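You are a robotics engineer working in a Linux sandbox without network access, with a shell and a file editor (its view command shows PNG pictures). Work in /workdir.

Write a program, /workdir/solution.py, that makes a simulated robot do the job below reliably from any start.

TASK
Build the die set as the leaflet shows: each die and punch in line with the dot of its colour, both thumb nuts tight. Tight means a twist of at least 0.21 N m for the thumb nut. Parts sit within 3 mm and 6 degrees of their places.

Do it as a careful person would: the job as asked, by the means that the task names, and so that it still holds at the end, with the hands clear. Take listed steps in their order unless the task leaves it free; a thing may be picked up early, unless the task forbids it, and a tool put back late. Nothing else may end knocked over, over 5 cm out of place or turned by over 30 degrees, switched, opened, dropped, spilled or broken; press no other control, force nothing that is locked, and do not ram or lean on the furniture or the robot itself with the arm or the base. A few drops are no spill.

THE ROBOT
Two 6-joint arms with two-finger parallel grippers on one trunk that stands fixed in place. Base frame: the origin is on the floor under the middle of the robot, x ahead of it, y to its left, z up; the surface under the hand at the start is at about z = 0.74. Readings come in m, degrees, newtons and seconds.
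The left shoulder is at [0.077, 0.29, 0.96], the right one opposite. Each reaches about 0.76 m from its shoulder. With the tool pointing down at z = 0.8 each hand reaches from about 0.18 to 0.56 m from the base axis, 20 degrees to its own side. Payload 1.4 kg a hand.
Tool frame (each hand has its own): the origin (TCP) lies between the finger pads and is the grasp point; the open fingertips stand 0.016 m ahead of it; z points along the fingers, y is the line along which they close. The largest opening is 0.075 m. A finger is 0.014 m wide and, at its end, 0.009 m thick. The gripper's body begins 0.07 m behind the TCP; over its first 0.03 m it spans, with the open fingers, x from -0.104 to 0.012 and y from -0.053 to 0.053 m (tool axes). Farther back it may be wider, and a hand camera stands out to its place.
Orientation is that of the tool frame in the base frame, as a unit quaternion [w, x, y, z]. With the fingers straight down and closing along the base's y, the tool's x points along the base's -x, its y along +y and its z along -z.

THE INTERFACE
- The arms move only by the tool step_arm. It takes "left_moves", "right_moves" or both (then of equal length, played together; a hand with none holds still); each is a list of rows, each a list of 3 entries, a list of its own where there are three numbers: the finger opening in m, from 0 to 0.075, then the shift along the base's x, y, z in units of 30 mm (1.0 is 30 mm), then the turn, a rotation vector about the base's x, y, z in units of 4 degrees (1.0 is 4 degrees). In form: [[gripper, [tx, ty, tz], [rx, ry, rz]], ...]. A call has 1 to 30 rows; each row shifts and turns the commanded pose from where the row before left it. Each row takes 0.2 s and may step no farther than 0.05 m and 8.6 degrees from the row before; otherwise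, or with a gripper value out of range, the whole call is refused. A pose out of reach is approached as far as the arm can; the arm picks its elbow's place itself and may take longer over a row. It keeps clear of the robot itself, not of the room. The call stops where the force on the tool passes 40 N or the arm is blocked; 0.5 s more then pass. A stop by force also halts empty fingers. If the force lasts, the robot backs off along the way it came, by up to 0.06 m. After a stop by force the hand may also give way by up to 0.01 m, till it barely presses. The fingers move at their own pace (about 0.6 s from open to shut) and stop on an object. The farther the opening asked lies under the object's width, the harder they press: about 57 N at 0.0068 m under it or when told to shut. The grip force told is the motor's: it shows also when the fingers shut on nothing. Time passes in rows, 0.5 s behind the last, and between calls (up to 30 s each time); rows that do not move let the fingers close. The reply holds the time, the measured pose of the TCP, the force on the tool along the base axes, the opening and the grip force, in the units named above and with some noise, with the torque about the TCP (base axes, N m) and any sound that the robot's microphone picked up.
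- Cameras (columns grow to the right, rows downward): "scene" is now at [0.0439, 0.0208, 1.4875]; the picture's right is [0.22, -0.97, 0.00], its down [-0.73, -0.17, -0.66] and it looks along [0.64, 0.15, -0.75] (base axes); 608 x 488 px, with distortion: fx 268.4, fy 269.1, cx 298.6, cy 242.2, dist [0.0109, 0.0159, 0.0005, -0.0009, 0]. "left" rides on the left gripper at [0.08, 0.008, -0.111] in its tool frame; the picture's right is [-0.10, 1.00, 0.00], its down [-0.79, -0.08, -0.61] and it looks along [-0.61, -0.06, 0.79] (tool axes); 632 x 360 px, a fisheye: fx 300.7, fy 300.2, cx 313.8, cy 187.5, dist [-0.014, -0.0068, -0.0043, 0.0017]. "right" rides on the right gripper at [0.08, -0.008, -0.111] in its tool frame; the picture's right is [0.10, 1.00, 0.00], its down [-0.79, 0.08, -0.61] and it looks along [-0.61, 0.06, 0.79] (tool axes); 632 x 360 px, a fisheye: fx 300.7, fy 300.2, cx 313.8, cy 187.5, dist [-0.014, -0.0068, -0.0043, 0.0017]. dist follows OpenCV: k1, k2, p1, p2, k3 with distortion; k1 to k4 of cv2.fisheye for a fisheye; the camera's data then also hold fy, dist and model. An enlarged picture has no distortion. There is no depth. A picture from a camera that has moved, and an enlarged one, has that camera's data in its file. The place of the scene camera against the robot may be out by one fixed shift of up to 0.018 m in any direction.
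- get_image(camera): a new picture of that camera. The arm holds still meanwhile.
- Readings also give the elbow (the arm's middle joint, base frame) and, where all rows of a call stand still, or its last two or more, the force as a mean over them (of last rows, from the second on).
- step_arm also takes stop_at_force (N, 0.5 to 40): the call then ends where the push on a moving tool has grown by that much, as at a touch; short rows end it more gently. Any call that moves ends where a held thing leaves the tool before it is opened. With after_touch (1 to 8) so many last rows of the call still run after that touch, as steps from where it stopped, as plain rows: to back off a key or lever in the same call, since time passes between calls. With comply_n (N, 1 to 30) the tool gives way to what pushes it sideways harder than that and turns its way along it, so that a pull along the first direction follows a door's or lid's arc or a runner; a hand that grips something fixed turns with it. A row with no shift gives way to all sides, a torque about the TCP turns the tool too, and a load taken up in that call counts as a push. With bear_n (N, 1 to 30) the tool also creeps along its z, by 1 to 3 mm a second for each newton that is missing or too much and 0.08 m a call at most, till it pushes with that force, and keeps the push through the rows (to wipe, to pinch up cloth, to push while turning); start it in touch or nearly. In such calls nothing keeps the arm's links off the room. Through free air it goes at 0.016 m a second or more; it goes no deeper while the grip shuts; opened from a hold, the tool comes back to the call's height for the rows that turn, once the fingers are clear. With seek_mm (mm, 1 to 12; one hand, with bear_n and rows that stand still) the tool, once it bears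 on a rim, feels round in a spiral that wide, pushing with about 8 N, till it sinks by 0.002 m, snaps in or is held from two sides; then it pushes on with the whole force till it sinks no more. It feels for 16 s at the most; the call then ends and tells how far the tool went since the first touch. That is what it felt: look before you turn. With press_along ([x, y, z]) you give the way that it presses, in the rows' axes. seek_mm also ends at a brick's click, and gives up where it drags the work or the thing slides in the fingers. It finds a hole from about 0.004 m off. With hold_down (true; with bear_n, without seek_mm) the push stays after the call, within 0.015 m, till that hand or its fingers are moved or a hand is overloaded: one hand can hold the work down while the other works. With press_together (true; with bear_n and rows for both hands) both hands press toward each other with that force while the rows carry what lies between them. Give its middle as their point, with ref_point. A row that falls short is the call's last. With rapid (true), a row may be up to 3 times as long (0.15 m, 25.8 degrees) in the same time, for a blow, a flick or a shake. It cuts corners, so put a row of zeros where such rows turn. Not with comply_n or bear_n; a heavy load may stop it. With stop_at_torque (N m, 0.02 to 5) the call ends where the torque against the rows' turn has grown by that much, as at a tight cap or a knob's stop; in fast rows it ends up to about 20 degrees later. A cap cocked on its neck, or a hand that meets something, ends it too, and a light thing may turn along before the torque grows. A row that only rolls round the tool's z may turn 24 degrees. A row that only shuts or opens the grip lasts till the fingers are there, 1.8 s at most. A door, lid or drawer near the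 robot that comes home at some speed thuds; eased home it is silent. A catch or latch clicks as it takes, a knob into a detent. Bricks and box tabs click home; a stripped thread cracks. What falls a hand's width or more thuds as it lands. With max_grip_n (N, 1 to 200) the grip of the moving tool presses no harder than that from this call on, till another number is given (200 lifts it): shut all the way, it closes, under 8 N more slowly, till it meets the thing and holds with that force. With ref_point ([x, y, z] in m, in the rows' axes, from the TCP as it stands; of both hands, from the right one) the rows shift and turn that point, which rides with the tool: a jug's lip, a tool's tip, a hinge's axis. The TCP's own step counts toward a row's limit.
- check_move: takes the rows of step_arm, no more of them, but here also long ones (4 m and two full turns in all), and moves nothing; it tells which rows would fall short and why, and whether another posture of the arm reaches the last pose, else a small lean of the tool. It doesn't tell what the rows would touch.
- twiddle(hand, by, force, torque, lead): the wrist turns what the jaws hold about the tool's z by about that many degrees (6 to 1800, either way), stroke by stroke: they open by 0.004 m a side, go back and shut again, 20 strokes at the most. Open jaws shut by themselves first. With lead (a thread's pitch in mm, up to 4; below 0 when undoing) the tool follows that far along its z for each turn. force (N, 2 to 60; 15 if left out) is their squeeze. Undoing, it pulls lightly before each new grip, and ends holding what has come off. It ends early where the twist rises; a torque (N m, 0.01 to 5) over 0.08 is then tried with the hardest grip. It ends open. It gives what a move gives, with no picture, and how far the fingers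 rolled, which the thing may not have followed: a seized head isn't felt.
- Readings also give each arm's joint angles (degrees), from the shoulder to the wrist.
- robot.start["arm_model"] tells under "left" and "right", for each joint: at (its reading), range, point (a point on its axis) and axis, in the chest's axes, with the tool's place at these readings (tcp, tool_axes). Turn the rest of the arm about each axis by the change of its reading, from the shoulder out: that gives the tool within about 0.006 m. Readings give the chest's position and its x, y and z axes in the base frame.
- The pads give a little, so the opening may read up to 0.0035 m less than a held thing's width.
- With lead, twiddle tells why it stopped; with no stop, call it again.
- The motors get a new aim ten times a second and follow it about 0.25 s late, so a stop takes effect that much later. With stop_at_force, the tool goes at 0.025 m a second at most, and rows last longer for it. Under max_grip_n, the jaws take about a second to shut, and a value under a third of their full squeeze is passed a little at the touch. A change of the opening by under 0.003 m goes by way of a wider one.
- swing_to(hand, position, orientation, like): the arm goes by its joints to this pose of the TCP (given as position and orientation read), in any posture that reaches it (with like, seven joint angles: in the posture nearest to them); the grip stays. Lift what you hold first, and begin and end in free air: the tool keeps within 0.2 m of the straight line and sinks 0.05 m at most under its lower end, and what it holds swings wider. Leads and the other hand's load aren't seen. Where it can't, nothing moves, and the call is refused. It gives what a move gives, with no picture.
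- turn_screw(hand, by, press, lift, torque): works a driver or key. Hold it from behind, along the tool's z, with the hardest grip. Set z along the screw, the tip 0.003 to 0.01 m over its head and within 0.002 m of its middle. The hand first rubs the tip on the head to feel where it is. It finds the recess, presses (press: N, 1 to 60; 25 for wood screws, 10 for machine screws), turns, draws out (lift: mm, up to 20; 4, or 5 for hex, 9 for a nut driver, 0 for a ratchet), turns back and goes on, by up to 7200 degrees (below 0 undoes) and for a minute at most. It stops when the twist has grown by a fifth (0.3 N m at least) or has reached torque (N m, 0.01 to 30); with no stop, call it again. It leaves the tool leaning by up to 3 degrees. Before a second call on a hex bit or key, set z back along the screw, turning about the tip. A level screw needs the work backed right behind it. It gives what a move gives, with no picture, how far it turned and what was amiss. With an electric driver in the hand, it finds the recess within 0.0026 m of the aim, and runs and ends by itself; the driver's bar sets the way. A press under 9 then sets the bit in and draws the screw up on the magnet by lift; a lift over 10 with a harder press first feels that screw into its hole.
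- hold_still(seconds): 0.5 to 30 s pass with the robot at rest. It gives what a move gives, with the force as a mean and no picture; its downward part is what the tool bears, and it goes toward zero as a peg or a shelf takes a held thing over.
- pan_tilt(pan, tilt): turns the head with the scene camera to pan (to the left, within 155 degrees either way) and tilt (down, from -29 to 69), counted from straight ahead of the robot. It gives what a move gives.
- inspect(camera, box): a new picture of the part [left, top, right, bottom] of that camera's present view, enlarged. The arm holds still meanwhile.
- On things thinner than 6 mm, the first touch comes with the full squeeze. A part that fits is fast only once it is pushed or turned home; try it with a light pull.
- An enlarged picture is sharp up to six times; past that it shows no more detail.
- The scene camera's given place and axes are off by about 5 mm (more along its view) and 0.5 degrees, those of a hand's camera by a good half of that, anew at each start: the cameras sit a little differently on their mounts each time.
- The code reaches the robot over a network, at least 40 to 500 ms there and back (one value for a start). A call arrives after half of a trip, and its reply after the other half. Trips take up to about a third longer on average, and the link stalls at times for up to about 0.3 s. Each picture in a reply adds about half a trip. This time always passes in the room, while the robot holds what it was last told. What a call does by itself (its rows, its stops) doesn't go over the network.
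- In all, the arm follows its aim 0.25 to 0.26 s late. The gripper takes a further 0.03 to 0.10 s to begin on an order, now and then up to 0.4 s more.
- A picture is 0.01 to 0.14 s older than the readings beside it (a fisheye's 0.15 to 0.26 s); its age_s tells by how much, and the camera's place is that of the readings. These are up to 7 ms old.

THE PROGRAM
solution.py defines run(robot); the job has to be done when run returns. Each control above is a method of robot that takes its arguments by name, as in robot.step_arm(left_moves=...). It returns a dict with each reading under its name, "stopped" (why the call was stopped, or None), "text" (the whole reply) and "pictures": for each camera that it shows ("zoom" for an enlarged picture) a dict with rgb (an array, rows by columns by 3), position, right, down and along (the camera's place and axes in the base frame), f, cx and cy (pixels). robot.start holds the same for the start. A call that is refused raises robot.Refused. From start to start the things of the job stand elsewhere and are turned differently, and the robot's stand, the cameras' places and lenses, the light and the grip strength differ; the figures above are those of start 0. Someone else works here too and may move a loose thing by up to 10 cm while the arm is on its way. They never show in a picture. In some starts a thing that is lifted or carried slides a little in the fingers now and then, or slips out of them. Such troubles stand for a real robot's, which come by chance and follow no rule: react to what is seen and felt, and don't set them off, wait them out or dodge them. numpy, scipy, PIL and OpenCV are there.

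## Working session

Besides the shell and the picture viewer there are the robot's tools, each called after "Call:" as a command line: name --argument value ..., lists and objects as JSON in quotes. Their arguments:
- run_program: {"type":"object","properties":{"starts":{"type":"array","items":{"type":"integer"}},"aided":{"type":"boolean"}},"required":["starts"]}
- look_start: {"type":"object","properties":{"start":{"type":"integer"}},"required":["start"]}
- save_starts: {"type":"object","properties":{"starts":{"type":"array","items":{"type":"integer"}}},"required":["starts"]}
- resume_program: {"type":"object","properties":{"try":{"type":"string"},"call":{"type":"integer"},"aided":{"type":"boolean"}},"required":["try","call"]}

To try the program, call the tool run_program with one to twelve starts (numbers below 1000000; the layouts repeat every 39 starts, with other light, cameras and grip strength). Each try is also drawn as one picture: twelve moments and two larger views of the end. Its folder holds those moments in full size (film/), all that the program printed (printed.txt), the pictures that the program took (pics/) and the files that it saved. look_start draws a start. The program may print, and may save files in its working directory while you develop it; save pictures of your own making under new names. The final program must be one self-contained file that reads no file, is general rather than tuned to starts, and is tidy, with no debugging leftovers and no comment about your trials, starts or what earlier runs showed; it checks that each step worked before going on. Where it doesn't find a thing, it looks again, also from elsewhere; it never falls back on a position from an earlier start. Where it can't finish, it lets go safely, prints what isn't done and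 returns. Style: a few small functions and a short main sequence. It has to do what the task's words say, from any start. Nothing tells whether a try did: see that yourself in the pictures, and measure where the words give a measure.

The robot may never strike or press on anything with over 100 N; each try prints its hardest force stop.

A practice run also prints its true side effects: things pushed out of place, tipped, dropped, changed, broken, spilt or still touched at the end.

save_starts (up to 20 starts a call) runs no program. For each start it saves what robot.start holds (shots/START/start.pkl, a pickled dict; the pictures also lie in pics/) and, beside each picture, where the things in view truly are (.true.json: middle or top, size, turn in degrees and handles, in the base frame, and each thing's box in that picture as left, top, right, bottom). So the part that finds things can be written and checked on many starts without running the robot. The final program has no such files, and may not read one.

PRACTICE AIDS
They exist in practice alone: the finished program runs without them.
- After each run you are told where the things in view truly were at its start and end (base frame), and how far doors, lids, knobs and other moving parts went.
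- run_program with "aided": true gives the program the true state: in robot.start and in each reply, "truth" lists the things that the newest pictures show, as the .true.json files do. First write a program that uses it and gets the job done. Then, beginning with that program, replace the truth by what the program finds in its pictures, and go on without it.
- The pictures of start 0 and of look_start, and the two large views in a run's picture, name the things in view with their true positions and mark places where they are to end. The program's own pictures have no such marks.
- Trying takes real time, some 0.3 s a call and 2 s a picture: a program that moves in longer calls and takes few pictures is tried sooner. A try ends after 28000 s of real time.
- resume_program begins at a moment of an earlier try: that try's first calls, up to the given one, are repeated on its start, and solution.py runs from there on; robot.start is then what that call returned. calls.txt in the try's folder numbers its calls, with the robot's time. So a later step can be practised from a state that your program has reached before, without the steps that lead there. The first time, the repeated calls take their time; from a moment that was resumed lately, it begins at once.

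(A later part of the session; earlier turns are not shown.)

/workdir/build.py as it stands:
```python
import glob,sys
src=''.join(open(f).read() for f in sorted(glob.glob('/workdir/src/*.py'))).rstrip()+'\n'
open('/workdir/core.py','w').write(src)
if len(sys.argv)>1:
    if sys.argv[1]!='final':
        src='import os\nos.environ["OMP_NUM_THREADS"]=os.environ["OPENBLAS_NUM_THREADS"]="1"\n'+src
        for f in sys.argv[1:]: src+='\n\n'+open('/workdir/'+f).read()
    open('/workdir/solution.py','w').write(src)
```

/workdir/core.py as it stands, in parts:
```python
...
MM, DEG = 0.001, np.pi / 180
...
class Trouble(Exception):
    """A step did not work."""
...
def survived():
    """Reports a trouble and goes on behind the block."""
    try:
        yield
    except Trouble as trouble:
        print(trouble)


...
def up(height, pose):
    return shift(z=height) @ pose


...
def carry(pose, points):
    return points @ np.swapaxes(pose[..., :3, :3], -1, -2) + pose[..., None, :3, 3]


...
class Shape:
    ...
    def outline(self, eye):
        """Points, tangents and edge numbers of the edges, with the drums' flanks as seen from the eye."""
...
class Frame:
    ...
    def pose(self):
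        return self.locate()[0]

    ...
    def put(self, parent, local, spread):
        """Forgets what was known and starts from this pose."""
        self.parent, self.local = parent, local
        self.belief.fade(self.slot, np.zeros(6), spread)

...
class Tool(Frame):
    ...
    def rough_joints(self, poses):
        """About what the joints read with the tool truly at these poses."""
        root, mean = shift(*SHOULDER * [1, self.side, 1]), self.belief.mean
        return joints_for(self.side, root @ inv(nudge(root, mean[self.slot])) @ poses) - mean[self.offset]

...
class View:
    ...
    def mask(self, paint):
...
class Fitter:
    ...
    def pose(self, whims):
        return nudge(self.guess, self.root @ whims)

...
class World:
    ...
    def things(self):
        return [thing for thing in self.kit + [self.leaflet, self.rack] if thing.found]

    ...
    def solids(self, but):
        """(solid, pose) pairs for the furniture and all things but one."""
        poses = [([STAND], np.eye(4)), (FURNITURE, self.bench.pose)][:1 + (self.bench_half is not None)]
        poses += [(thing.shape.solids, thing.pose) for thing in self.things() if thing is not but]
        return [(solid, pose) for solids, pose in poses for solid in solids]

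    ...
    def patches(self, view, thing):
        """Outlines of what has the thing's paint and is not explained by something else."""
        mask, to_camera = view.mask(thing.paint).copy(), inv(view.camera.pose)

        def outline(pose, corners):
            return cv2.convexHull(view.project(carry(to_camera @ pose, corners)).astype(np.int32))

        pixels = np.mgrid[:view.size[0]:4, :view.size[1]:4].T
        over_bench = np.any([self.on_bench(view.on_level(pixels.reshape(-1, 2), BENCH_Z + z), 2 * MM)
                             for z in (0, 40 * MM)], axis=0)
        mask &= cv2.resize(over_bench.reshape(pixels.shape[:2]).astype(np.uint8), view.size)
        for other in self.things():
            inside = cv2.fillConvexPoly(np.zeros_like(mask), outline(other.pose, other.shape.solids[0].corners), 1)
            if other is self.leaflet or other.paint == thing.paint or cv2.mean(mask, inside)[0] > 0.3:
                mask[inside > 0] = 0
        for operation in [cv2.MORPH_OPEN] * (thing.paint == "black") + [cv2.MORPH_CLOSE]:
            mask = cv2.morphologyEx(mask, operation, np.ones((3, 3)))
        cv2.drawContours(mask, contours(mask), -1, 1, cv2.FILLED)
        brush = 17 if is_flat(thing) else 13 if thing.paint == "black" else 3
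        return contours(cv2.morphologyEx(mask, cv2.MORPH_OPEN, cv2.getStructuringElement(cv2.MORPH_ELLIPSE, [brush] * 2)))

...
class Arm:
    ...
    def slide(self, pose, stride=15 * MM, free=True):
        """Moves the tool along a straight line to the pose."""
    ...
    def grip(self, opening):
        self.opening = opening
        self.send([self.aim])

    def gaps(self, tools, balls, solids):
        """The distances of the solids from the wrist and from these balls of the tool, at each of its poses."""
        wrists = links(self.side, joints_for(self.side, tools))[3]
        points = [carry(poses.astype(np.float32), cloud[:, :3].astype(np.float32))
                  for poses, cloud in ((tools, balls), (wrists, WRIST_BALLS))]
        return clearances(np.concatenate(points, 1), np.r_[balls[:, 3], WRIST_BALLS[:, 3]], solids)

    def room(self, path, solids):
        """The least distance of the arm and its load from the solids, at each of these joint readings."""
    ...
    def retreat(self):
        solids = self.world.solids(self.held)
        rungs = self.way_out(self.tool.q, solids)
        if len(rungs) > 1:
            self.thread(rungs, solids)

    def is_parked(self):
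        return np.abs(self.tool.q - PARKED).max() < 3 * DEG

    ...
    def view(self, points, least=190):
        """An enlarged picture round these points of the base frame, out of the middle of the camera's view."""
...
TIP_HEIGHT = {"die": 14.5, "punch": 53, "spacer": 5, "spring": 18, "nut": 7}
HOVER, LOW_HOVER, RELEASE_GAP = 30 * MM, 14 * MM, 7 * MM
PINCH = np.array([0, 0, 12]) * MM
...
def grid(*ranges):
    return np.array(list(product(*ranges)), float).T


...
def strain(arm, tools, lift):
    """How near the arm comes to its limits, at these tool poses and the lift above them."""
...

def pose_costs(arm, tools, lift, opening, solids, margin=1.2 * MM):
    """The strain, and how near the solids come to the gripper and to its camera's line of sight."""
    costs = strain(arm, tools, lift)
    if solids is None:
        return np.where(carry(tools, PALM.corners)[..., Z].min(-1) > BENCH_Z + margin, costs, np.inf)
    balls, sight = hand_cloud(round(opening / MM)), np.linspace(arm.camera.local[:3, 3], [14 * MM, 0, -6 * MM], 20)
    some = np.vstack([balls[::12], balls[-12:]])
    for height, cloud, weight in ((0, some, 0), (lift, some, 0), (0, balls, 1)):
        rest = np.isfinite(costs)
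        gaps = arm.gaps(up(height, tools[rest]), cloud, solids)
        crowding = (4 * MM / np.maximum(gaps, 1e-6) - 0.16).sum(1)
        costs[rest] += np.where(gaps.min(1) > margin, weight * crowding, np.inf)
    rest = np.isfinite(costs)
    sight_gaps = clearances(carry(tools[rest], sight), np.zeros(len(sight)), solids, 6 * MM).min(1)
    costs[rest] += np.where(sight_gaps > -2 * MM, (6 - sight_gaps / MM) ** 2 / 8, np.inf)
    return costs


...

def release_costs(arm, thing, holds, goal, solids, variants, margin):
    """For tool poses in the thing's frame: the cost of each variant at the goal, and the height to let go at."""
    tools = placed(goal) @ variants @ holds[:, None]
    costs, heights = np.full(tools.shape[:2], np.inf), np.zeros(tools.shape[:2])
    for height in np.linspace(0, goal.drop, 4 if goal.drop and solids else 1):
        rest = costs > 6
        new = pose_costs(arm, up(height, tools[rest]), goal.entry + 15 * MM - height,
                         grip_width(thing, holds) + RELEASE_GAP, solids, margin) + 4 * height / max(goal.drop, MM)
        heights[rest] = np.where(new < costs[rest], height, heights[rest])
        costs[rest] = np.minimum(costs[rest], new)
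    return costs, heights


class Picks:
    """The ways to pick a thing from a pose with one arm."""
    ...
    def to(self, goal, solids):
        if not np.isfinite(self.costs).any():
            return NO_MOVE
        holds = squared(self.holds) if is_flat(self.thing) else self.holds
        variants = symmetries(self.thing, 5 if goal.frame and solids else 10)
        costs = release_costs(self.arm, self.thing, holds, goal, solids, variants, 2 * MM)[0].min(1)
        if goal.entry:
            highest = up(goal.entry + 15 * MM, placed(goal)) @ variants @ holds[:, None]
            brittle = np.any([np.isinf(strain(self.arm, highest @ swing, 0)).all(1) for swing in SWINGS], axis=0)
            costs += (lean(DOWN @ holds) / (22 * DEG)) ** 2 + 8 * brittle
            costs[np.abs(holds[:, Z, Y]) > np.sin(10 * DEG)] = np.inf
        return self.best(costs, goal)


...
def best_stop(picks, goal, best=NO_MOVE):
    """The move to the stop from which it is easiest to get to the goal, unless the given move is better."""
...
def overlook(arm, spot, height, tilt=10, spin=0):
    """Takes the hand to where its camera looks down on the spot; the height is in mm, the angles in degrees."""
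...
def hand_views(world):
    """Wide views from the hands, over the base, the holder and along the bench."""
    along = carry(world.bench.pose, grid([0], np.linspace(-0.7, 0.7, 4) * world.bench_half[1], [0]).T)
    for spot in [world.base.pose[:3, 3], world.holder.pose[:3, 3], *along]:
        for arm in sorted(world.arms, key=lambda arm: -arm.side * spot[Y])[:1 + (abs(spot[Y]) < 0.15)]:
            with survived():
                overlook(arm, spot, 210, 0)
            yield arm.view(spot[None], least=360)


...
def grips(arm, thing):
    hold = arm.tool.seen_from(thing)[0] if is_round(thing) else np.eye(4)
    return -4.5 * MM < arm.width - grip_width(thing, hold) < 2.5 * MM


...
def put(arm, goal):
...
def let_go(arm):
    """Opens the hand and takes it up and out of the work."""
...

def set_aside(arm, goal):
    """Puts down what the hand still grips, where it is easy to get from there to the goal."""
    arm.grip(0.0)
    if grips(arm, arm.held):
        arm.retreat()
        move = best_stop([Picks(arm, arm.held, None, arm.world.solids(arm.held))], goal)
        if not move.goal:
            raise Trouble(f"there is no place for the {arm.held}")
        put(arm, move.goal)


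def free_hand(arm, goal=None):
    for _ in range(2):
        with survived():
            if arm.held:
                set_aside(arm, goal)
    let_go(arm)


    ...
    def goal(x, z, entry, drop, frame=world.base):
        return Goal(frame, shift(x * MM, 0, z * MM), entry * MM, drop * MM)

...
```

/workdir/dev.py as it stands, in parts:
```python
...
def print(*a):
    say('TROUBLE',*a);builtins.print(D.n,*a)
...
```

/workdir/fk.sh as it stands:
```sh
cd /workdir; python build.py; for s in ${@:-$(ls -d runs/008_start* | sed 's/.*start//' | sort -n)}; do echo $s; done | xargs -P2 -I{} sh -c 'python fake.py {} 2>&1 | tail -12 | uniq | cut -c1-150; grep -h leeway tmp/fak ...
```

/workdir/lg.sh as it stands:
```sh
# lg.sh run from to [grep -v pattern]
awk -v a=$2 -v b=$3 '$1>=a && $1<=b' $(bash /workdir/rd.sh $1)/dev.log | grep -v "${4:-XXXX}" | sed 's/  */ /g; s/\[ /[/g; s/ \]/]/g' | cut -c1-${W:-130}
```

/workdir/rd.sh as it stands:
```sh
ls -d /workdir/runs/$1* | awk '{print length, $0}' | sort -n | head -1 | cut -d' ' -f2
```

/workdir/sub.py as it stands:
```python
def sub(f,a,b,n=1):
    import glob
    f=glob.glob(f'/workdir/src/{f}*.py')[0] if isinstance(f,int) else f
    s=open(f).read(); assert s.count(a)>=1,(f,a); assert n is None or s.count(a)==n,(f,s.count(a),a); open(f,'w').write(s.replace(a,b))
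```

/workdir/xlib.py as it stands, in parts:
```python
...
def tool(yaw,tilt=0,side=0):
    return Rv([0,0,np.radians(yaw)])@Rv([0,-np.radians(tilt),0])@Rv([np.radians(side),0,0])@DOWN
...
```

```bash
cd /workdir; W=150 bash lg.sh 036_start22 418 462 'see silver base|see black|see silver holder|see orange' | head -90
```

```text
 418 788.6 see purple spring 0.61/0.70 d [-0. -0. 0. 0. 0. 0.1] sd[0.2 0.1 0.4] f581
 418 788.6 see silver base 0.92 d [-0. 0.1 0.1 0. -0. 0.1] sd[0.2 0.2 0.3] f581
 418 788.6 see black stripper plate 0.77 d [0. 0. -0.1 -0. -0. 0.] sd[0.2 0.2 0.3] f581
 418 788.6 see orange top plate 0.90 d [0. 0. 0.1 0. 0. -0.] sd[0.2 0.4 0.4] f581
 418 788.6 over [0.3 -0.6 20.6] entry 80 L0.2
 419 791.3 slide 18.0 miss [0.4 -0. 0.5 0. -0.2 -0.] F [0.1, 0.9, 2.0]
 420 791.3 see purple spring 0.54/0.67 d [-0.4 -0.2 0.8 0.1 -0. 0.] sd[0.4 0.1 0.7] f490
 420 791.3 see silver base 0.90 d [-0.3 0.1 -0.1 -0. -0. -0.] sd[0.2 0.2 0.3] f490
 420 791.3 MISS silver punch plate 0.00/0.00 d [0. 0. 0. 0. 0. 0.] sd[0.4 0.6 0.4] f490
 420 791.3 see black stripper plate 0.77 d [0. 0. -0. -0. 0. -0.] sd[0.1 0.2 0.3] f490
 420 791.3 see orange top plate 0.58/0.73 d [0. 0. 0.1 0. 0. -0.] sd[0.2 0.4 0.4] f490
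 420 791.3 over [0.1 0.2 1.3] entry 80 L0.1
 421 793.5 grip 28.8 -> 28.6 0.1
 422 795.8 slide 80.0 miss [0.9 0.3 -0.2 0. -0.2 -0.] F [-3.6, -0.3, -3.1]
 423 795.8 see silver base 0.90 d [-0.3 0.1 -0.4 0. 0. -0.1] sd[0.2 0.2 0.4] f812
 423 795.8 see purple spring 0.65/0.75 d [0. 0.4 -0.2 0.1 -0.6 -0.] sd[0.3 0.1 0.5] f812
 423 795.8 result purple spring [-0.1 0.4 0.1] L0.6
 423 795.8 CHECKPOINT 423
 423 795.8 plan cost 23.8 4.2s
 423 795.8 PICK silver punch plate left tilt 54 roll 4 [-0.5 5. 16.]
 424 806.0 travel left [-36.8 74.5 36.9 39.5 40.8 -58.6] miss [-0.1 -0.9 1.5 -1.6 -0.1 0.6]
 425 806.0 see silver punch plate 0.76 d [-2.3 -0.1 0.2 0.2 -0.1 0.1] sd[0.1 0.1 0.3] f518
 426 808.4 slide 12.8 miss [0.3 0.1 0.2 0.1 -0.1 0.1] F [-7.7, -6.1, 2.8]
 427 808.4 see silver punch plate 0.77 d [-0. -0.7 0.8 0.1 -0. -0.] sd[0.2 0.1 0.3] f498
 428 810.5 slide 14.3 miss [0.3 -0. 4.2 0.2 -0.1 -0.1] F [3.3, 3.3, 0.5]
 429 810.5 MISS silver punch plate 0.40/0.42 d [0. 0. 0. 0. 0. 0.] sd[0.7 0.5 0.6] f505
 429 810.5 MISS silver punch plate 0.40/0.48 d [0. 0. 0. 0. 0. 0.] sd[0.7 0.5 0.6] f505
 430 814.0 slide 4.3 miss [-1.1 -0.3 -2.5 -0.1 0.1 0.2] F [5.3, 5.0, -3.5]
 431 815.2 slide 2.8 miss [-0.9 -0.6 -2.3 -0.1 0.1 0.1] F [2.7, 1.7, -1.8]
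 432 816.5 slide 2.5 miss [0.1 0.5 -0.5 0.3 -0.2 -0.2] F [1.5, 0.7, -0.7]
 433 818.2 grip 0.0 -> 42.1 58.9
 434 820.2 slide 30.0 miss [3.9 3. -0. 1. -1.2 0.1] F [-0.1, -0.9, -6.4]
 435 820.2 MISS silver punch plate 0.47/0.55 d [0. 0. 0. 0. 0. 0.] sd[5. 0.4 7.] f587
 435 820.2 see silver punch plate 0.47/0.65 d [32.7 -0.1 -8. -0.6 16.7 0.2] sd[0.1 0.5 0.3] f587
 435 820.2 hold [36.9 -3.9 -7.7 -24.5 17.9 -10.4]
 435 820.2 PUT silver punch plate None [460.8 119. 740.]
 435 820.2 TROUBLE the silver punch plate cannot be put down as it is held
 436 824.4 grip 0.0 -> 42.1 58.7
 437 826.4 TROUBLE there is no place for the silver punch plate
 438 830.4 grip 0.0 -> 42.1 58.8
 439 831.6 TROUBLE there is no place for the silver punch plate
 440 835.5 grip 49.1 -> 49.0 0.0
 441 840.7 travel left [-85. -10. 110. 80. 90. 0.] miss [-1.2 -0.1 0.9 -0.4 -0.1 -0.2]
 445 840.7 see bench leaflet 0.89 d [4.9 1.9 0. 0. 0. 0.4] f1000
 445 840.7 see silver base 0.92 d [-0.6 0.8 0. 0. 0. 0.1] f1000
 445 840.7 see silver holder 0.97 d [0. 0. 0. 0. 0. -0.] f1000
 445 840.7 search silver punch plate True [595.3 562.3 751.9] L0 None
 445 840.7 see orange top plate 0.86 d [-0.7 0.6 0. -0. -0. 0.1] f1000
 445 840.7 see green punch 0.84 d [0. 0. 0. -0. -0. 0.] f1000
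 445 840.7 see red punch 0.84 d [0. -0. 0. -0. -0. -0.] f1000
 445 840.7 see yellow punch 0.83 d [0. 0. -0. 0. -0.1 -0.] f1000
 445 840.7 see blue punch 0.84 d [0. 0. -0. -0. -0. 0.] f1000
 445 840.7 see black nut 0.80 d [0. 0. 0. 0. 0. 0.] f1000
 445 840.7 see black nut 0.75 d [0. 0.1 0. 0. 0. 0.] f1000
 445 840.7 plan cost 8.2 1.0s
 445 840.7 PICK silver punch plate left tilt -18 roll -8 [11.2 2. 19.2]
 446 849.5 travel left [-34.3 68.1 45.2 51.4 75.7 114.1] miss [-0. -1.9 4.3 -3. -0.4 1.2]
 447 849.5 see silver punch plate 0.79 d [-0.8 -1. -0.2 0.1 -0. -0.1] sd[0.1 0.1 0.3] f512
 448 851.6 slide 1.4 miss [-2.7 -1.4 -1. -0.2 -0.4 0.5] F [4.6, 2.7, -1.1]
 449 852.8 slide 3.2 miss [-2.8 -1.6 -1.9 -0.2 -0.3 0.5] F [6.6, 3.5, -0.8]
 450 853.9 slide 3.7 miss [-0.8 0.4 -0.2 0.2 -0.4 0.5] F [8.0, 4.7, -1.1]
 451 855.5 slide 17.2 miss [-0.5 -0.1 -1.9 -0.2 -0.1 0.2] F [1.0, -0.2, 2.1]
 452 855.5 see silver punch plate 0.83 d [0.5 0.1 0.2 0. 0. 0.1] sd[0.1 0.1 0.3] f478
 453 857.5 slide 16.0 miss [2.7 1.7 4.2 0.6 -1. 0.2] F [2.5, 0.8, 1.3]
 454 857.5 see silver punch plate 0.75 d [0.3 -0.3 -0.6 0. 0. 0.1] sd[0.1 0.1 0.3] f442
 455 859.5 slide 5.9 miss [1.2 0.8 3.6 0.3 -0.5 0.1] F [5.7, 3.9, -2.0]
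 456 860.6 slide 3.9 miss [0.5 0.3 0.5 0.2 -0.3 -0.] F [2.4, 1.7, -2.2]
 457 862.2 grip 0.0 -> 42.3 59.0
 458 865.0 !! step_arm stopped in row 6 (left hand): the held thing left the tool; the commanded pose is now the measured one ['stopped in row 6 (left
 458 865.0 TROUBLE the left arm stopped in row 6 (left hand): the held thing left the tool; the commanded pose is now the measured one
 459 866.0 grip 0.0 -> 0.3 42.5
 460 866.9 grip 0.0 -> 0.3 42.8
 461 868.3 grip 7.3 -> 8.1 0.0
 462 872.9 travel left [-85. -10. 110. 80. 90. 0.] miss [-0.3 -0.2 0.3 -0.2 -0.1 -0.6]
```

```bash
cd /workdir; W=170 bash lg.sh 036_start22 660 680 'see silver base|see black s|see silver holder' | head -50
```

```text
 660 1205.6 see silver base 0.80 d [0.1 -0.4 -0.6 0.1 0.1 -0.1] sd[0.2 0.1 0.3] f523
 660 1205.6 see orange top plate 0.73 d [0.1 -0.1 -0.6 -0.3 0.4 -0.2] sd[0.1 0.1 0.3] f523
 660 1205.6 result orange top plate [-0.1 -0.1 0.5] L0.5
 660 1205.6 CHECKPOINT 660
 660 1205.6 plan cost 9.9 0.4s
 660 1205.6 PICK black nut right tilt 48 roll 0 [-6.5 -5.1 22.5]
 661 1210.9 travel left [-85. -10. 110. 80. 90. 0.] miss [-0.2 0.3 -1.4 1.9 -1.3 -0.1]
 662 1216.3 travel right [-0.6 44.5 97.3 -3.9 63.7 -31.] miss [0.1 0.1 0. -0.1 -0. -0.1]
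 663 1216.3 see black nut 0.73 d [1.7 0.7 -0. -0. 0.2 -0.] sd[0.3 0.2 0.6] f819
 664 1218.5 slide 18.5 miss [0. 0.8 -0.2 0.1 -0.1 -0.] F [4.2, -0.5, 0.1]
 665 1218.5 see black nut 0.61/0.72 d [-1.2 -0.3 -0.5 0.1 -0.2 -0.1] sd[0.3 0.1 0.5] f867
 666 1220.5 slide 13.1 miss [0.5 -1.4 0.1 -0.3 -0.2 -0.2] F [4.3, -1.0, 0.1]
 667 1220.5 see black nut 0.60/0.66 d [-0.4 -0.2 -0.2 0. -0.1 -0.1] sd[0.3 0.1 0.5] f899
 668 1223.0 slide 1.7 miss [0.6 0.2 0.8 0.1 -0.1 0.1] F [3.2, 0.3, -2.3]
 669 1224.1 grip 0.0 -> 28.5 59.1
 670 1225.7 slide 30.0 miss [3. -0.2 3.2 -0.1 -0.9 -0.] F [-0.2, 0.4, -2.4]
 671 1225.7 MISS black nut 0.09/0.16 d [0. 0. 0. 0. 0. 0.] sd[0.7 0.3 0.8] f1386
 671 1225.7 MISS black nut 0.09/0.11 d [0. 0. 0. 0. 0. 0.] sd[0.7 0.3 0.8] f1386
 671 1225.7 TROUBLE the black nut is not seen in the hand
 672 1227.7 !! step_arm stopped in row 1 (right hand): the held thing left the tool; the commanded pose is now the measured one ['stopped in row 1 (right hand): the held 
 672 1227.7 TROUBLE the right arm stopped in row 1 (right hand): the held thing left the tool; the commanded pose is now the measured one
 673 1228.7 grip 0.0 -> 0.0 40.2
 674 1230.0 grip 7.0 -> 5.9 0.0
 675 1235.1 travel right [-85. -10. 110. 80. 90. 0.] miss [-0.3 -0.3 0.3 -0.1 -0.2 -0.5]
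 679 1235.1 see bench leaflet 0.86 d [-3. 1.9 0. 0. 0. 0.4] f1000
 679 1235.1 see silver base 0.83 d [-0.1 0.1 0. 0. 0. 0.] f1000
 679 1235.1 see silver holder 0.96 d [-0. -0. 0. 0. 0. -0.] f1000
 679 1235.1 search black nut True [576.3 -236.9 740.] L0 None
 679 1235.1 see black nut 0.74 d [0. 0. 0. 0. 0. 0.] f1000
 679 1235.1 plan cost 6.0 6.9s
 679 1235.1 PICK black nut right tilt 0 roll 0 [0.1 0.5 23.5]
 680 1249.8 travel right [2.7 64.6 48.1 66.2 91.8 100.1] miss [-0. 0.3 -0.8 0.2 -0.2 -0.1]
```

```bash
cd /workdir; cat src/40_vision.py
```

```text
# ---------------------------------------------------------------- fitting shapes to pictures

BENCH_RGB, UNPAINTED = np.array([85, 125, 110]), (200, 0, 140)
PAINTS = {  # ranges of hue, saturation and brightness, with the bench balanced to BENCH_RGB
    "bench": ((140, 180), (0.2, 0.45), (0.15, 1)),
    "green": ((105, 148), (0.27, 1), (0.15, 1)),
    "red": ((-25, 11), (0.28, 1), (0.15, 1)),
    "yellow": ((36, 65), (0.3, 1), (0.3, 1)),
    "blue": ((205, 238), (0.42, 1), (0.2, 1)),
    "purple": ((243, 300), (0.25, 1), (0.08, 1)),
    "orange": ((10, 33), (0.6, 1), (0.25, 1)),
    "bronze": ((12, 95), (0.25, 1), (0.05, 1)),
    "black": ((180, 300), (0, 0.6), (0, 0.45)),
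    "silver": ((185, 300), (0, 0.45), (0.25, 1)),
}
Fit = namedtuple("Fit", "score whims pose information pull")
NO_FIT = Fit(0.0, None, None, None, None)


def best_fit(fits):
    return max(fits, key=lambda fit: fit.score)


def camera_pose(picture):
    sides = np.array([picture["right"], picture["down"], picture["along"]]).T
    return make_pose(picture["position"], Rotation.from_matrix(sides))


def hidden(points, eye, bodies):
    """Which points cannot be seen from the eye; each body is given by its planes."""
    planes = np.array(bodies)
    at_eye = planes[..., :3] @ eye + planes[..., 3] + 0.3 * MM
    slope = np.tensordot(points - eye, planes[..., :3], (1, 2))
    crossing = -at_eye / np.where(slope == 0, 1e-12, slope)
    enters = np.where(slope < 0, crossing, 0).max(2)
    leaves = np.where(slope < 0, 1, crossing).min(2)
    return (enters < np.minimum(leaves, 1)).any(1)


def window_mean(images, numbers, pixels, reach):
    """The mean of the windows round these pixels, each cut from its own half-size image."""
    total = np.zeros((2 * reach + 1, 2 * reach + 1), np.float32)
    for number, (u, v) in zip(numbers, (pixels / 2 - reach).round().astype(int).tolist()):
        top, left = max(-v, 0), max(-u, 0)
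        window = images[number][v + top:max(v + len(total), 0), u + left:max(u + len(total), 0)]
        total[top:top + window.shape[0], left:left + window.shape[1]] += window
    return total / len(pixels)


class View:
    """A picture without distortion, and the frame of its camera."""

    def __init__(self, rgb, focal, centre, camera):
        self.rgb, self.focal, self.centre, self.camera = rgb, focal, np.array(centre), camera
        self.size, self.masks = np.array(rgb.shape[1::-1]), {}
        self.image = cv2.GaussianBlur(255 * (rgb.astype(np.float32) / 255) ** 0.75, (0, 0), 0.7)

    def project(self, points):
        return self.centre + self.focal * points[..., :2] / np.maximum(points[..., 2:], 0.01)

    def on_level(self, pixels, z):
        """Where the rays through these pixels meet the height z."""
        pose = self.camera.pose
        rays = np.c_[(pixels - self.centre) / self.focal, np.ones(len(pixels))] @ pose[:3, :3].T
        return pose[:3, 3] + rays * (z - pose[Z, 3]) / rays[:, 2:]

    def shows(self, points, bodies):
        pixels = self.project(points)
        return ((pixels > 3) & (pixels < self.size - 4)).all(1) & ~hidden(points, np.zeros(3), bodies)

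    @cached_property
    def hsv(self):
        smooth = cv2.GaussianBlur(self.rgb.astype(np.float32) / 255, (0, 0), 0.8)
        hue, saturation, value = cv2.split(cv2.cvtColor(smooth, cv2.COLOR_RGB2HSV))
        bench = (np.abs(hue - 160) < 22) & (np.abs(saturation - 0.32) < 0.12) & (value > 0.2)
        if bench.mean() > 0.03:
            gain = BENCH_RGB / 255 / np.median(smooth[bench][::7], axis=0)
            smooth *= gain / gain.mean() * np.clip(gain.mean(), 0.7, 1.3)
        return cv2.split(cv2.cvtColor(np.minimum(smooth, 1), cv2.COLOR_RGB2HSV))

    def mask(self, paint):
        if paint not in self.masks:
            ((low, high), saturations, values), (hue, saturation, value) = PAINTS[paint], self.hsv
            fits = ((hue >= low) & (hue <= high)) | (hue >= low + 360)
            if saturations[0] == 0:
                fits |= saturation < 0.14
            for channel, (least, most) in ((saturation, saturations), (value, values)):
                fits &= (channel >= least) & (channel <= most)
            self.masks[paint] = fits.astype(np.uint8)
        return self.masks[paint]

    def share(self, paint, points):
        """The share of these points, or of each set of them, that is seen on that paint."""
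        pixels = np.clip(self.project(points).round().astype(int), 0, self.size - 1)
        return self.mask(paint)[pixels[..., 1], pixels[..., 0]].mean(-1)

    @cached_property
    def ridges(self):
        """At half size and for eight directions, how near each pixel is to an edge across it."""
        small = cv2.resize(self.image, None, fx=0.5, fy=0.5, interpolation=cv2.INTER_AREA)
        dx, dy = (cv2.Sobel(small, cv2.CV_32F, *order) / 8 for order in ((1, 0), (0, 1)))
        across = [norm(dx * float(np.cos(a)) + dy * float(np.sin(a)), axis=2) for a in np.arange(8) * np.pi / 8]
        maps = []
        for k in range(8):
            strength = np.maximum(across[k] - across[k - 4], 0)
            near = cv2.GaussianBlur(cv2.dilate(strength / (strength + 6), np.ones((3, 3))), (0, 0), 1)
            maps.append(near - 0.7 * cv2.blur(near, (21, 21)))
        return maps

    def edges_near(self, pixels, normals, reach):
        """For each pixel, the place and strength of the likeliest edge along its normal."""
        steps = np.arange(-reach - 1, reach + 1.1, 0.5)
        probes = pixels[:, None] + steps[:, None] * normals[:, None]
        tangents = normals[:, None, ::-1] * [1, -1]
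        profile = sum(cv2.remap(self.image, (probes + aside * tangents).astype(np.float32), None, cv2.INTER_LINEAR,
                                borderMode=cv2.BORDER_REPLICATE) for aside in (-1, 0, 1)) / 3
        slope, steps = norm(profile[:, 2:] - profile[:, :-2], axis=2), steps[2:-2]
        before, here, after = slope[:, :-2], slope[:, 1:-1], slope[:, 2:]
        worth = np.sqrt(here) * (here >= before) * (here >= after) * np.exp(-0.7 * (steps / reach) ** 2)
        best = np.arange(len(pixels)), worth.argmax(1)
        bend = np.minimum(before[best] - 2 * here[best] + after[best], -1e-6)
        offsets = steps[best[1]] + np.clip(0.25 * (before[best] - after[best]) / bend, -0.5, 0.5)
        return pixels + offsets[:, None] * normals, here[best] * (worth[best] > 0)


def as_view(picture, camera):
    return View(picture["rgb"], picture["f"], (picture["cx"], picture["cy"]), camera)


class Fitter:
    """Fits a shape to a view. Poses are in the camera's frame: the guess, nudged by root @ whims."""
    EDGE_SLACK, SHARP = 0.15 * MM, 3.0

    def __init__(self, view, shape, paint, guess, doubt, bodies):
        self.view, self.shape, self.paint, self.guess, self.bodies = view, shape, paint, guess, bodies
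        spreads, ways = np.linalg.eigh(doubt)
        self.root = ways * np.sqrt(np.maximum(spreads, 0))
        self.choose_edges(np.zeros(6))

    def pose(self, whims):
        return nudge(self.guess, self.root @ whims)

    def visible(self, pose, points):
        own = [solid.planes @ inv(pose) + [0, 0, 0, self.shape.bevel] for solid in self.shape.solids]
        return self.view.shows(carry(pose, points), self.bodies + own)

    def choose_edges(self, whims):
        pose = self.pose(whims)
        points, tangents, numbers = self.shape.outline(inv(pose)[:3, 3])
        shown = self.visible(pose, points)
        self.points, self.tangents = points[shown], tangents[shown]
        self.members = numbers[shown, None] == np.unique(numbers[shown])
        return len(self.points) >= 12

    def linearise(self, whims):
        """The edge points' pixels and normals, and how far a twist moves them along these."""
        pose = self.pose(whims)
        points = carry(pose, self.points)
        pixels = self.view.project(points)
        along = self.view.project(points + 0.1 * MM * self.tangents @ pose[:3, :3].T) - pixels
        normals = along[:, ::-1] * [1, -1] / (norm(along, axis=1, keepdims=True) + 1e-12)
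        depth = points[:, 2:]
        push = self.view.focal / depth * np.c_[normals, -(normals * points[:, :2]).sum(1, keepdims=True) / depth]
        return pixels, normals, np.c_[push, np.cross(points - pose[:3, 3], push)]

    def solve(self, whims, targets, trust, scale):
        """Robust steps that draw the edge points to their targets; each edge may be a little off as a whole."""
        slack = 0.15 + self.EDGE_SLACK * self.view.focal / self.guess[Z, 3]
        share = self.members @ np.minimum(1, 10 / self.members.sum(0))
        unknowns = np.r_[whims, np.zeros(self.members.shape[1])]
        for step in range(4):
            pixels, normals, jacobian = self.linearise(unknowns[:6])
            design = np.c_[jacobian @ self.root, slack * self.members]
            misses = ((targets - pixels) * normals).sum(1) - design[:, 6:] @ unknowns[6:]
            weights = trust * share / (1 + (misses / (scale * (2 if step == 0 else 1))) ** 2) / scale ** 2
            normal = design.T @ (design * weights[:, None]) + np.eye(len(unknowns))
            change = np.linalg.solve(normal, design.T @ (weights * misses) - unknowns)
            unknowns, misses = unknowns + change, misses - design @ change
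        full = np.c_[jacobian, design[:, 6:]]
        inner = full.T @ (full * weights[:, None])
        information = inner[:6, :6] - inner[:6, 6:] @ np.linalg.solve(normal[6:, 6:], inner[6:, :6])
        seen = np.c_[jacobian, design[:, 6:]].T @ (weights * (misses + design @ unknowns))
        pull = seen[:6] - inner[:6, 6:] @ np.linalg.solve(normal[6:, 6:], seen[6:])
        return unknowns, misses, information, pull

    def refine(self, whims, reach, paint_wanted):
        noise = 0.3 + 0.04 * MM * self.view.focal / self.guess[Z, 3]
        for step, span in enumerate(np.geomspace(reach, 2 + 2 * noise, 5)):
            if step in (0, 3) and not self.choose_edges(whims):
                return NO_FIT
            targets, strengths = self.view.edges_near(*self.linearise(whims)[:2], span)
            trust = strengths ** 2 / (strengths ** 2 + (1.5 * self.SHARP) ** 2)
            scale = noise if step == 4 else max(noise, span / 4)
            unknowns, misses, information, pull = self.solve(whims, targets, trust, scale)
            whims = unknowns[:6]
        held, pose = (strengths > self.SHARP) & (np.abs(misses) < 1.6 * noise), self.pose(whims)
        _, cells, crowds = np.unique((targets / 3).astype(int) @ [1, 10000], return_inverse=True, return_counts=True)
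        score = np.average(held, weights=1 / crowds[cells]) - 0.004 * whims @ whims - 0.02 * np.mean(unknowns[6:] ** 2)
        return Fit(score * min(1.0, self.paint_share(pose) / paint_wanted), whims, pose, information, pull)

    def painted(self, pose):
        return self.shape.painted[self.visible(pose, self.shape.painted) & bool(self.paint)]

    def paint_share(self, pose):
        points = self.painted(pose)
        return self.view.share(self.paint, carry(pose, points)) if len(points) else 1.0

    def votes(self, whims, reach, painted):
        """How well the outline matches for each shift of it, in steps of two pixels."""
        pixels, normals, _ = self.linearise(whims)
        ways = np.round(np.arctan2(normals[:, 1], normals[:, 0]) * 8 / np.pi).astype(int) % 8
        votes = window_mean(self.view.ridges, ways, pixels, reach)
        if len(painted):
            spots = self.view.project(carry(self.pose(whims), painted))
            votes += 0.4 * window_mean([self.view.mask(self.paint)[::2, ::2]], [0] * len(spots), spots, reach)
        return pixels, votes

    def starts(self, slides, count):
        """The likeliest poses when the guess may be far off; slides maps whims to the shift in the picture."""
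        reach = int(min(1.7 * norm(slides, 2), 90)) + 2
        steps = np.moveaxis(np.mgrid[-reach:reach + 1, -reach:reach + 1][::-1], 0, -1) * 2.0
        penalty = 0.006 * (steps @ inv(slides @ slides.T + 4 * np.eye(2)) * steps).sum(2)
        unslide = np.eye(6) - np.linalg.pinv(slides) @ slides
        found, painted = [], self.painted(self.guess)
        for whims in np.r_[np.zeros((1, 6)), np.random.default_rng(0).normal(size=(count, 6)) * 1.2] @ unslide:
            pixels, votes = self.votes(whims, reach, painted)
            votes = votes - penalty - 0.003 * whims @ whims
            best = np.unravel_index(votes.argmax(), votes.shape)
            found.append((votes[best], whims + np.linalg.pinv(slides) @ steps[best], pixels + steps[best]))
        found.sort(key=lambda entry: -entry[0])
        return [self.solve(whims, targets, 1.0, 3.0)[0][:6] for _, whims, targets in found[:1 + min(count // 8, 2)]]

    def run(self, paint_wanted=0.5):
        """The best fit; it scores less where a smaller share than is wanted shows the paint."""
        if len(self.points) < 12:
            return NO_FIT
        _, normals, jacobian = self.linearise(np.zeros(6))
        moves = jacobian @ self.root
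        spread = np.sqrt((moves ** 2).sum(1).mean())
        starts = [np.zeros(6)]
        if spread > 2:
            slides = np.linalg.solve(normals.T @ normals + 0.1 * np.eye(2), normals.T @ moves)
            warp = np.sqrt(((moves - normals @ slides) ** 2).sum(1).mean())
            starts = self.starts(slides, int(min(warp ** 2, 50)))
        best = best_fit(self.refine(whims, np.clip(3 + 2 * spread, 4, 7), paint_wanted) for whims in starts)
        for reach in (24, 16, 10):
            if 0.3 < best.score < 0.7 and spread > reach / 2:
                best = best_fit([best, self.refine(best.whims, reach, paint_wanted)])
        return best
```

```bash
cd /workdir; cp -r src tmp/src_036b; python - <<'E'
from sub import sub
sub(50,'''        for other in self.things():
            inside = cv2.fillConvexPoly(np.zeros_like(mask), outline(other.pose, other.shape.solids[0].corners), 1)
            if other is self.leaflet or other.paint == thing.paint or cv2.mean(mask, inside)[0] > 0.3:
                mask[inside > 0] = 0
''','''        for other in self.things():
            alike = other is self.leaflet or thing.paint == ("bronze" if other is self.rack else other.paint)
            for solid in other.shape.solids[:1 + (other is self.rack)]:
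                inside = cv2.fillConvexPoly(np.zeros_like(mask), outline(other.pose, solid.corners), 1)
                if alike or cv2.mean(mask, inside)[0] > 0.3:
                    mask[inside > 0] = 0
''')
sub(70,'''        crowding = (4 * MM / np.maximum(gaps, 1e-6) - 0.16).sum(1)
''','''        crowding = (4 * MM / np.maximum(gaps, 1e-6) - 0.16).sum(1) + 8 * np.maximum(2 - gaps.min(1) / MM, 0)
''')
sub(70,'''def release_costs(arm, thing, holds, goal, solids, variants, margin):''','''def release_costs(arm, thing, holds, goal, solids, variants, margin=MARGIN):''')
sub(70,'''def pose_costs(arm, tools, lift, opening, solids, margin=1.2 * MM):''','''def pose_costs(arm, tools, lift, opening, solids, margin=MARGIN):''')
sub(70,'''HOVER, LOW_HOVER, RELEASE_GAP = 30 * MM, 14 * MM, 7 * MM''','''HOVER, LOW_HOVER, RELEASE_GAP, MARGIN = 30 * MM, 14 * MM, 7 * MM, 1.2 * MM''')
sub(70,'''holds, goal, solids, variants, 2 * MM)[0].min(1)''','''holds, goal, solids, variants)[0].min(1)''')
sub(80,'''def set_aside(arm, goal):
    """Puts down what the hand still grips, where it is easy to get from there to the goal."""
    arm.grip(0.0)
    if grips(arm, arm.held):
        arm.retreat()
        move = best_stop([Picks(arm, arm.held, None, arm.world.solids(arm.held))], goal)
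        if not move.goal:
            raise Trouble(f"there is no place for the {arm.held}")
        put(arm, move.goal)


def free_hand(arm, goal=None):
    for _ in range(2):
        with survived():
            if arm.held:
                set_aside(arm, goal)
    let_go(arm)
''','''def sink(arm):
    """Takes the hand straight down as far as there is room."""
    poses = up(-np.arange(0, 0.3, 2 * MM), arm.tool.pose)
    free = arm.room(arm.tool.rough_joints(poses), arm.world.solids(arm.held)) > 1.5 * MM
    arm.slide(poses[max(np.argmin(free & np.isfinite(strain(arm, poses, 0))) - 1, 0)])


def set_aside(arm, goal):
    """Puts down what the hand still grips, where it is easy to get from there to the goal; else right below."""
    arm.grip(0.0)
    if grips(arm, arm.held):
        arm.retreat()
        move = best_stop([Picks(arm, arm.held, None, arm.world.solids(arm.held))], goal)
        if move.goal:
            put(arm, move.goal)
        else:
            sink(arm)


def free_hand(arm, goal=None):
    for _ in range(2):
        with survived():
            if arm.held:
                set_aside(arm, goal)
            break
    let_go(arm)
''')
sub(80,'''    """Wide views from the hands, over the base, the holder and along the bench."""
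    along = carry(world.bench.pose, grid([0], np.linspace(-0.7, 0.7, 4) * world.bench_half[1], [0]).T)
    for spot in [world.base.pose[:3, 3], world.holder.pose[:3, 3], *along]:
        for arm in sorted(world.arms, key=lambda arm: -arm.side * spot[Y])[:1 + (abs(spot[Y]) < 0.15)]:
            with survived():
                overlook(arm, spot, 210, 0)
            yield arm.view(spot[None], least=360)
''','''    """Wide views from the hands: over the base and the holder, along the bench, and back along its near edge."""
    rows = carry(world.bench.pose, grid((0, -0.3), np.linspace(-0.7, 0.7, 4), [0]).T * [*world.bench_half, 0])
    for spot, tilt in zip([world.base.pose[:3, 3], world.holder.pose[:3, 3], *rows], 6 * [0] + 4 * [-25]):
        for arm in sorted(world.arms, key=lambda arm: -arm.side * spot[Y])[:1 + (abs(spot[Y]) < 0.15)]:
            with survived():
                overlook(arm, spot, 210, tilt)
            yield arm.view(spot[None], least=360)
''')
E
cat fk_hook.py; cat > fk_hook2.py <<'E'
def fake_more(rob,w):
    for v in hand_views(w):
        for a in w.arms:
            if not a.is_parked():
                P=a.camera.pose;R=np.array([[0,s*.68,1] for s in(1,0,-1)])@P[:3,:3].T;builtins.print(a.name,P[:3,3]*1000,[(P[:3,3]+r*(.74-P[2,3])/r[2])[:2]*1000 for r in R],a.tool.q/DEG)
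E
export HOOK=fk_hook2.py; sed -i 's/tail -12/tail -${T:-12}/' fk.sh; T=20 timeout 570 bash fk.sh 24 3
```

```text
_tr0=Arm.travel
def _trv(arm,q):
    try: _tr0(arm,q)
    except Trouble:
        S=arm.world.solids(arm.held);names={id(so):f'{x}#{i}' for x in arm.world.things() for i,so in enumerate(x.shape.solids)};names.update({id(so):n for so,n in zip(FURNITURE+[STAND],['top','wall','sill','stand'])})
        for nm,qq in(('from',arm.tool.q),('to',q)):
            L=arm.ladder(qq,S);builtins.print(nm,qq/DEG,links(arm.side,qq)[-1][:3,3]/MM,'\n room',arm.room(L,S)/MM,'\n z',links(arm.side,L)[-1][:,2,3]/MM)
        A,B=arm.ladder(arm.tool.q,S),arm.ladder(q,S);P=spaced(arm.side,np.vstack([A[-1],B[-1]]),.02)
        R=np.array([arm.room(P,[x]) for x in S]);builtins.print([(round(R[:,i].min()/MM),names[id(S[R[:,i].argmin()][0])]) for i in range(len(P))])
        sys.exit()
Arm.travel=_trv
3 calls 510 sim 755s cpu 101s picks 18
309:-30.7/5.7 309:-30.4/6.7 309:-30.7/5.7 309:-30.4/6.7 309:-30.7/6.5 309:-30.4/8.0 
    tighten(robot, world, first, to_the_end=False)  # one nut alone would rock the top plate over the punches' heads
    ~~~~~~~^^^^^^^^^^^^^^^^^^^^^^^^^^^^^^^^^^^^^^^
  File "<string>", line 99, in tighten
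  File "/workdir/core.py", line 2079, in tighten
    install(robot, world, nut, nut.goal, in_order=False)
    ~~~~~~~^^^^^^^^^^^^^^^^^^^^^^^^^^^^^^^^^^^^^^^^^^^^^
  File "<string>", line 95, in install
  File "/workdir/core.py", line 1958, in install
    recover(robot, world, thing)
    ~~~~~~~^^^^^^^^^^^^^^^^^^^^^
  File "/workdir/core.py", line 1949, in recover
    take_stock(robot, world, thing)
    ~~~~~~~~~~^^^^^^^^^^^^^^^^^^^^^
  File "/workdir/core.py", line 1716, in take_stock
    world.find_leaflet(view)
    ~~~~~~~~~~~~~~~~~~^^^^^^
  File "/workdir/core.py", line 836, in find_leaflet
    seen = inv(view.camera.pose) @ self.bench.pose @ poses
               ^^^^^^^^^^^
AttributeError: 'NoneType' object has no attribute 'camera'
82:-1.9/5.8 169:-10.2/-2.3 169:-10.0/-3.4 169:-17.2/-5.4 169:-19.0/0.8 169:-8.9/2.3 169:-15.0/-8.0 169:-14.4/-5.0 169:-11.5/-1.6 169:-10.0/-2.7 169:-11.7/-1.2 169:-9.0/2.1 169:-11.5/2.9 169:-10.1/4.0 169:-10.2/3.5 169:-17.2/2.0 173:-13.9/4.3 182:-14.0/2.3 222:-3.6/6.6 381:4.7/4.7 554:-1.3/0.3 554:-1.2/1.8 554:2.1/6.4 556:2.3/5.0 
```

```bash
cd /workdir; grep -E "PICK|PUT|TROUBLE|plan cost|leeway|NUT" tmp/fake24/dev.log | cut -c1-150 | awk '$1>60' | grep -v "^ 169.*leeway"| head -90; cat src/85_nuts.py
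```

```text
  69  122.2 PUT yellow die silver base [12.5  0.  12. ]
  82  136.4  leeway -1.9 room 5.8 ends 11.2 18.8 bent [0.3 0.9 0.6 2.9 2.4 5.3]
  82  136.4 plan cost 17.2 17.4s
  82  136.4 PICK green die right tilt 0 roll 0 [-0.  -0.5 31. ] 
  93  158.8 PUT green die None [264.8  29.8 740. ]
 102  169.4 plan cost 14.3 18.9s
 102  169.4 PICK green die left tilt -10 roll 0 [ 0.9  0.3 32. ] 
 112  188.4 PUT green die silver base [-37.5   0.   12. ]
 125  204.6 plan cost 12.6 12.9s
 125  204.6 PICK blue die right tilt 0 roll 0 [-0.1  0.5 31. ] 
 135  221.4 PUT blue die None [264.8  29.8 740. ]
 145  236.4 plan cost 9.9 1.6s
 145  236.4 PICK blue die left tilt 0 roll 0 [-0.2 -0.5 31. ] 
 156  258.2 PUT blue die silver base [37.5  0.  12. ]
 169  273.8 plan cost 22.9 134.5s
 169  273.8 PICK bronze spacer right tilt 56 roll -6 [  0.8 -12.9  25.5] SCANT
 173  290.5   leeway -13.9 room 4.3 ends 17.9 5.9 bent [ 1.3  1.5  2.6  1.2 14.1 20.7]
 182  300.3 PUT bronze spacer None [264.8 119.8 740. ]
 182  300.3   leeway -14.0 room 2.3 ends 4.2 18.7 bent [ 1.9  1.7  5.1  2.9  6.3 20.4]
 191  313.7 plan cost 8.5 1.1s
 191  313.7 PICK bronze spacer left tilt -20 roll 0 [-0.4 -2.4 22.9] 
 203  336.7 PUT bronze spacer silver base [-63.   0.  24.]
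 222  359.4  leeway -3.6 room 6.6 ends 6.7 18.7 bent [1.  0.8 1.  5.3 2.8 6.7]
 222  359.4 plan cost 13.7 8.4s
 222  359.4 PICK bronze spacer right tilt -30 roll 0 [ 2.6 -3.1 22.8] 
 234  378.1 PUT bronze spacer None [234.8  59.8 740. ]
 243  391.1 plan cost 5.0 1.6s
 243  391.1 PICK bronze spacer left tilt 0 roll 0 [ 0.   0.5 21.5] 
 253  410.5 PUT bronze spacer silver base [63.  0. 24.]
 270  430.7 plan cost 4.4 0.6s
 270  430.7 PICK black stripper plate left tilt 0 roll 0 [ 0.5 -0.  17. ] 
 279  444.3 PUT black stripper plate silver base [ 0.  0. 40.]
 297  466.9 plan cost 9.6 7.2s
 297  466.9 PICK purple spring right tilt 0 roll 0 [-0.2  0.5 34.5] 
 307  481.5 PUT purple spring None [264.8  29.8 740. ]
 317  496.5 plan cost 7.4 1.1s
 317  496.5 PICK purple spring left tilt -20 roll 0 [-1.2 -2.1 35.9] 
 327  515.5 PUT purple spring silver base [-63.   0.  48.]
 346  538.4 plan cost 9.8 0.9s
 346  538.4 PICK purple spring right tilt 35 roll 0 [-0.5 -5.7 35. ] 
 358  558.7 PUT purple spring silver base [63.  0. 48.]
 377  583.0 plan cost 3.0 0.6s
 377  583.0 PICK silver punch plate left tilt -10 roll 0 [-1.  0. 19.] 
 381  595.1   leeway 4.7 room 4.7 ends 17.7 6.5 bent [0. 0. 0. 0. 0. 0.]
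 390  605.1 PUT silver punch plate silver base [ 0.  0. 80.]
 406  627.0 plan cost 9.7 1.2s
 406  627.0 PICK green punch left tilt -20 roll 0 [ 0.4 -2.4 70.9] 
 415  641.0 PUT green punch silver punch plate [ 37.5   0.  -41. ]
 430  661.3 plan cost 8.5 0.9s
 430  661.3 PICK red punch right tilt -20 roll 0 [ 2.4  0.4 70.9] 
 440  676.9 PUT red punch silver punch plate [ 12.5   0.  -41. ]
 453  694.3 plan cost 7.4 1.4s
 453  694.3 PICK yellow punch left tilt -10 roll 0 [ 0.2 -0.9 70.5] 
 465  720.7 PUT yellow punch silver punch plate [-12.5   0.  -41. ]
 480  741.4 plan cost 13.7 10.9s
 480  741.4 PICK blue punch right tilt 0 roll 0 [ 0.5  0.1 69.5] 
 490  759.4 PUT blue punch silver holder [-60.  22.   7.]
 505  775.7 plan cost 7.6 1.5s
 505  775.7 PICK blue punch left tilt -10 roll 0 [ 0.2 -0.9 70.5] 
 516  800.7 PUT blue punch silver punch plate [-37.5   0.  -41. ]
 531  821.2 plan cost 2.4 0.3s
 531  821.2 PICK orange top plate left tilt 0 roll 0 [-14.5   0.   18.5] 
 540  833.0 PUT orange top plate silver base [  0.   0. 100.]
 554  850.2  leeway -1.3 room 0.3 ends 2.1 22.0 bent [0.2 0.6 1.3 1.4 1.5 2.2]
 554  850.2  leeway -1.2 room 1.8 ends 2.2 19.5 bent [0.2 0.6 1.2 1.4 1.  2. ]
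 554  850.2  leeway 2.1 room 6.4 ends 6.6 21.1 bent [0.1 0.8 1.3 2.3 3.5 4.4]
 554  850.2 plan cost 4.4 1.9s
 554  850.2 PICK black nut left tilt -10 roll 0 [-0.5 -0.8 24.5] 
 556  855.3   leeway 2.3 room 5.0 ends 15.9 5.0 bent [0.1 0.7 1.4 2.6 3.  4.5]
 565  865.3 PUT black nut silver base [-63.    0.  119.5]
 576  879.2 plan cost 1.8 1.2s
 576  879.2 PICK black nut left tilt 0 roll 0 [ 0.1  0.5 23.5] 
 585  890.8 PUT black nut silver base [ 63.    0.  119.5]
 596  904.1 TROUBLE there is no room to turn the black nut


# ---------------------------------------------------------------- tightening the nuts

NUT_SEAT, NUT_OPEN, NUT_PINCH = 112 * MM, 40 * MM, 26 * MM
SNUG, TIGHT = 0.15, 0.3  # N m
CLOCKWISE = turn(Z, np.arange(360, -361, -5) * DEG)


def over_seat(nut):
    return nut.seen_from(nut.goal.frame)[0][Z, 3] - NUT_SEAT


def on_stud(nut):
    """The stud's frame at the height of the nut's foot."""
    return nut.goal.frame.pose @ shift(nut.goal.pose[X, 3], 0, NUT_SEAT + over_seat(nut))


def strokes(arm, nut):
    """For each tilt of the hand, the longest stroke round the nut: its worth, the arm and the tool poses."""
    solids, seat = arm.world.solids(nut), up(-over_seat(nut), on_stud(nut))
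    for tilt in np.array([0, -10, 10, 20, 30]) * DEG:
        holds = CLOCKWISE @ up(TIP_HEIGHT["nut"] * MM, tilted(tilt))
        clear = pose_costs(arm, seat @ holds, HOVER, NUT_OPEN, solids, 4 * MM) < 9
        stretches = np.split(np.arange(len(holds)), np.flatnonzero(np.diff(clear)) + 1)
        stroke = max(stretches, key=lambda stretch: clear[stretch].sum())[2:-2]
        if len(stroke) > 9 and clear[stroke].all():
            yield len(stroke) - abs(tilt) / DEG / 2, arm, holds[stroke]


def nut_gap(arm, nut):
    """Sees how high the nut is over its seat."""
    nut.loosen(np.diag(sigmas([0.1, 0.1, 1], 0.2)))
    if not look(arm, nut):
        raise Trouble(f"the {nut} is not seen on its stud")
    return over_seat(nut)


def turn_nut(arm, nut, holds, pinch, stride, twist):
    """One stroke there and back; tells whether it ended because the twist grew by that much."""
    tools = on_stud(nut) @ holds
    arm.settle(tools[0], 1 * MM, 1 * MM, tries=3)
    arm.grip(pinch)
    if not grips(arm, nut):
        raise Trouble(f"the grip on the {nut} failed")
    stopped = arm.sweep(up(-1.5 * MM, tools), stride, free=False, stop_at_torque=twist)
    reached = norm(arm.tool.rough_joints(tools) - arm.tool.q, axis=1).argmin()
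    arm.grip(NUT_OPEN)
    arm.sweep(tools[max(reached, 1)::-1], 15 * MM)
    return stopped


def reach_nut(world, nut):
    """Brings the hand that has the best stroke round the nut; returns the arm and that stroke."""
    options = [stroke for arm in world.arms for stroke in strokes(arm, nut)]
    if not options:
        raise Trouble(f"there is no room to turn the {nut}")
    _, arm, holds = max(options, key=lambda stroke: stroke[0])
    take_turn(arm)
    arm.opening = NUT_OPEN
    approach(arm, lambda: up(HOVER, on_stud(nut) @ holds[0]), nut)
    nut_gap(arm, nut)
    for height in (HOVER, 12 * MM):
        arm.settle(up(height, on_stud(nut) @ holds[0]), 2 * MM, 3 * MM)
    arm.slide(on_stud(nut) @ holds[0])
    return arm, holds


def screw_down(world, nut, to_the_end):
    """Runs the nut down with a light pinch, to just over its seat or till it resists a slow turn with the hardest grip."""
    arm, holds = reach_nut(world, nut)
    for _ in range(1000 // len(holds)):
        if nut_gap(arm, nut) < 1.5 * MM and not to_the_end:
            break
        if turn_nut(arm, nut, holds, NUT_PINCH, 15 * MM, SNUG) and nut_gap(arm, nut) < 3 * MM:
            if not to_the_end or turn_nut(arm, nut, holds[:10], 0.0, 3 * MM, TIGHT):
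                break
    else:
        raise Trouble(f"the {nut} does not go down")
    arm.rise(HOVER)
    nut.tight = to_the_end


def tighten(robot, world, nut, to_the_end=True):
    for _ in range(4):
        with survived():
            return screw_down(world, nut, to_the_end)
        install(robot, world, nut, nut.goal, in_order=False)
    raise Trouble(f"the {nut} is not tight")
```

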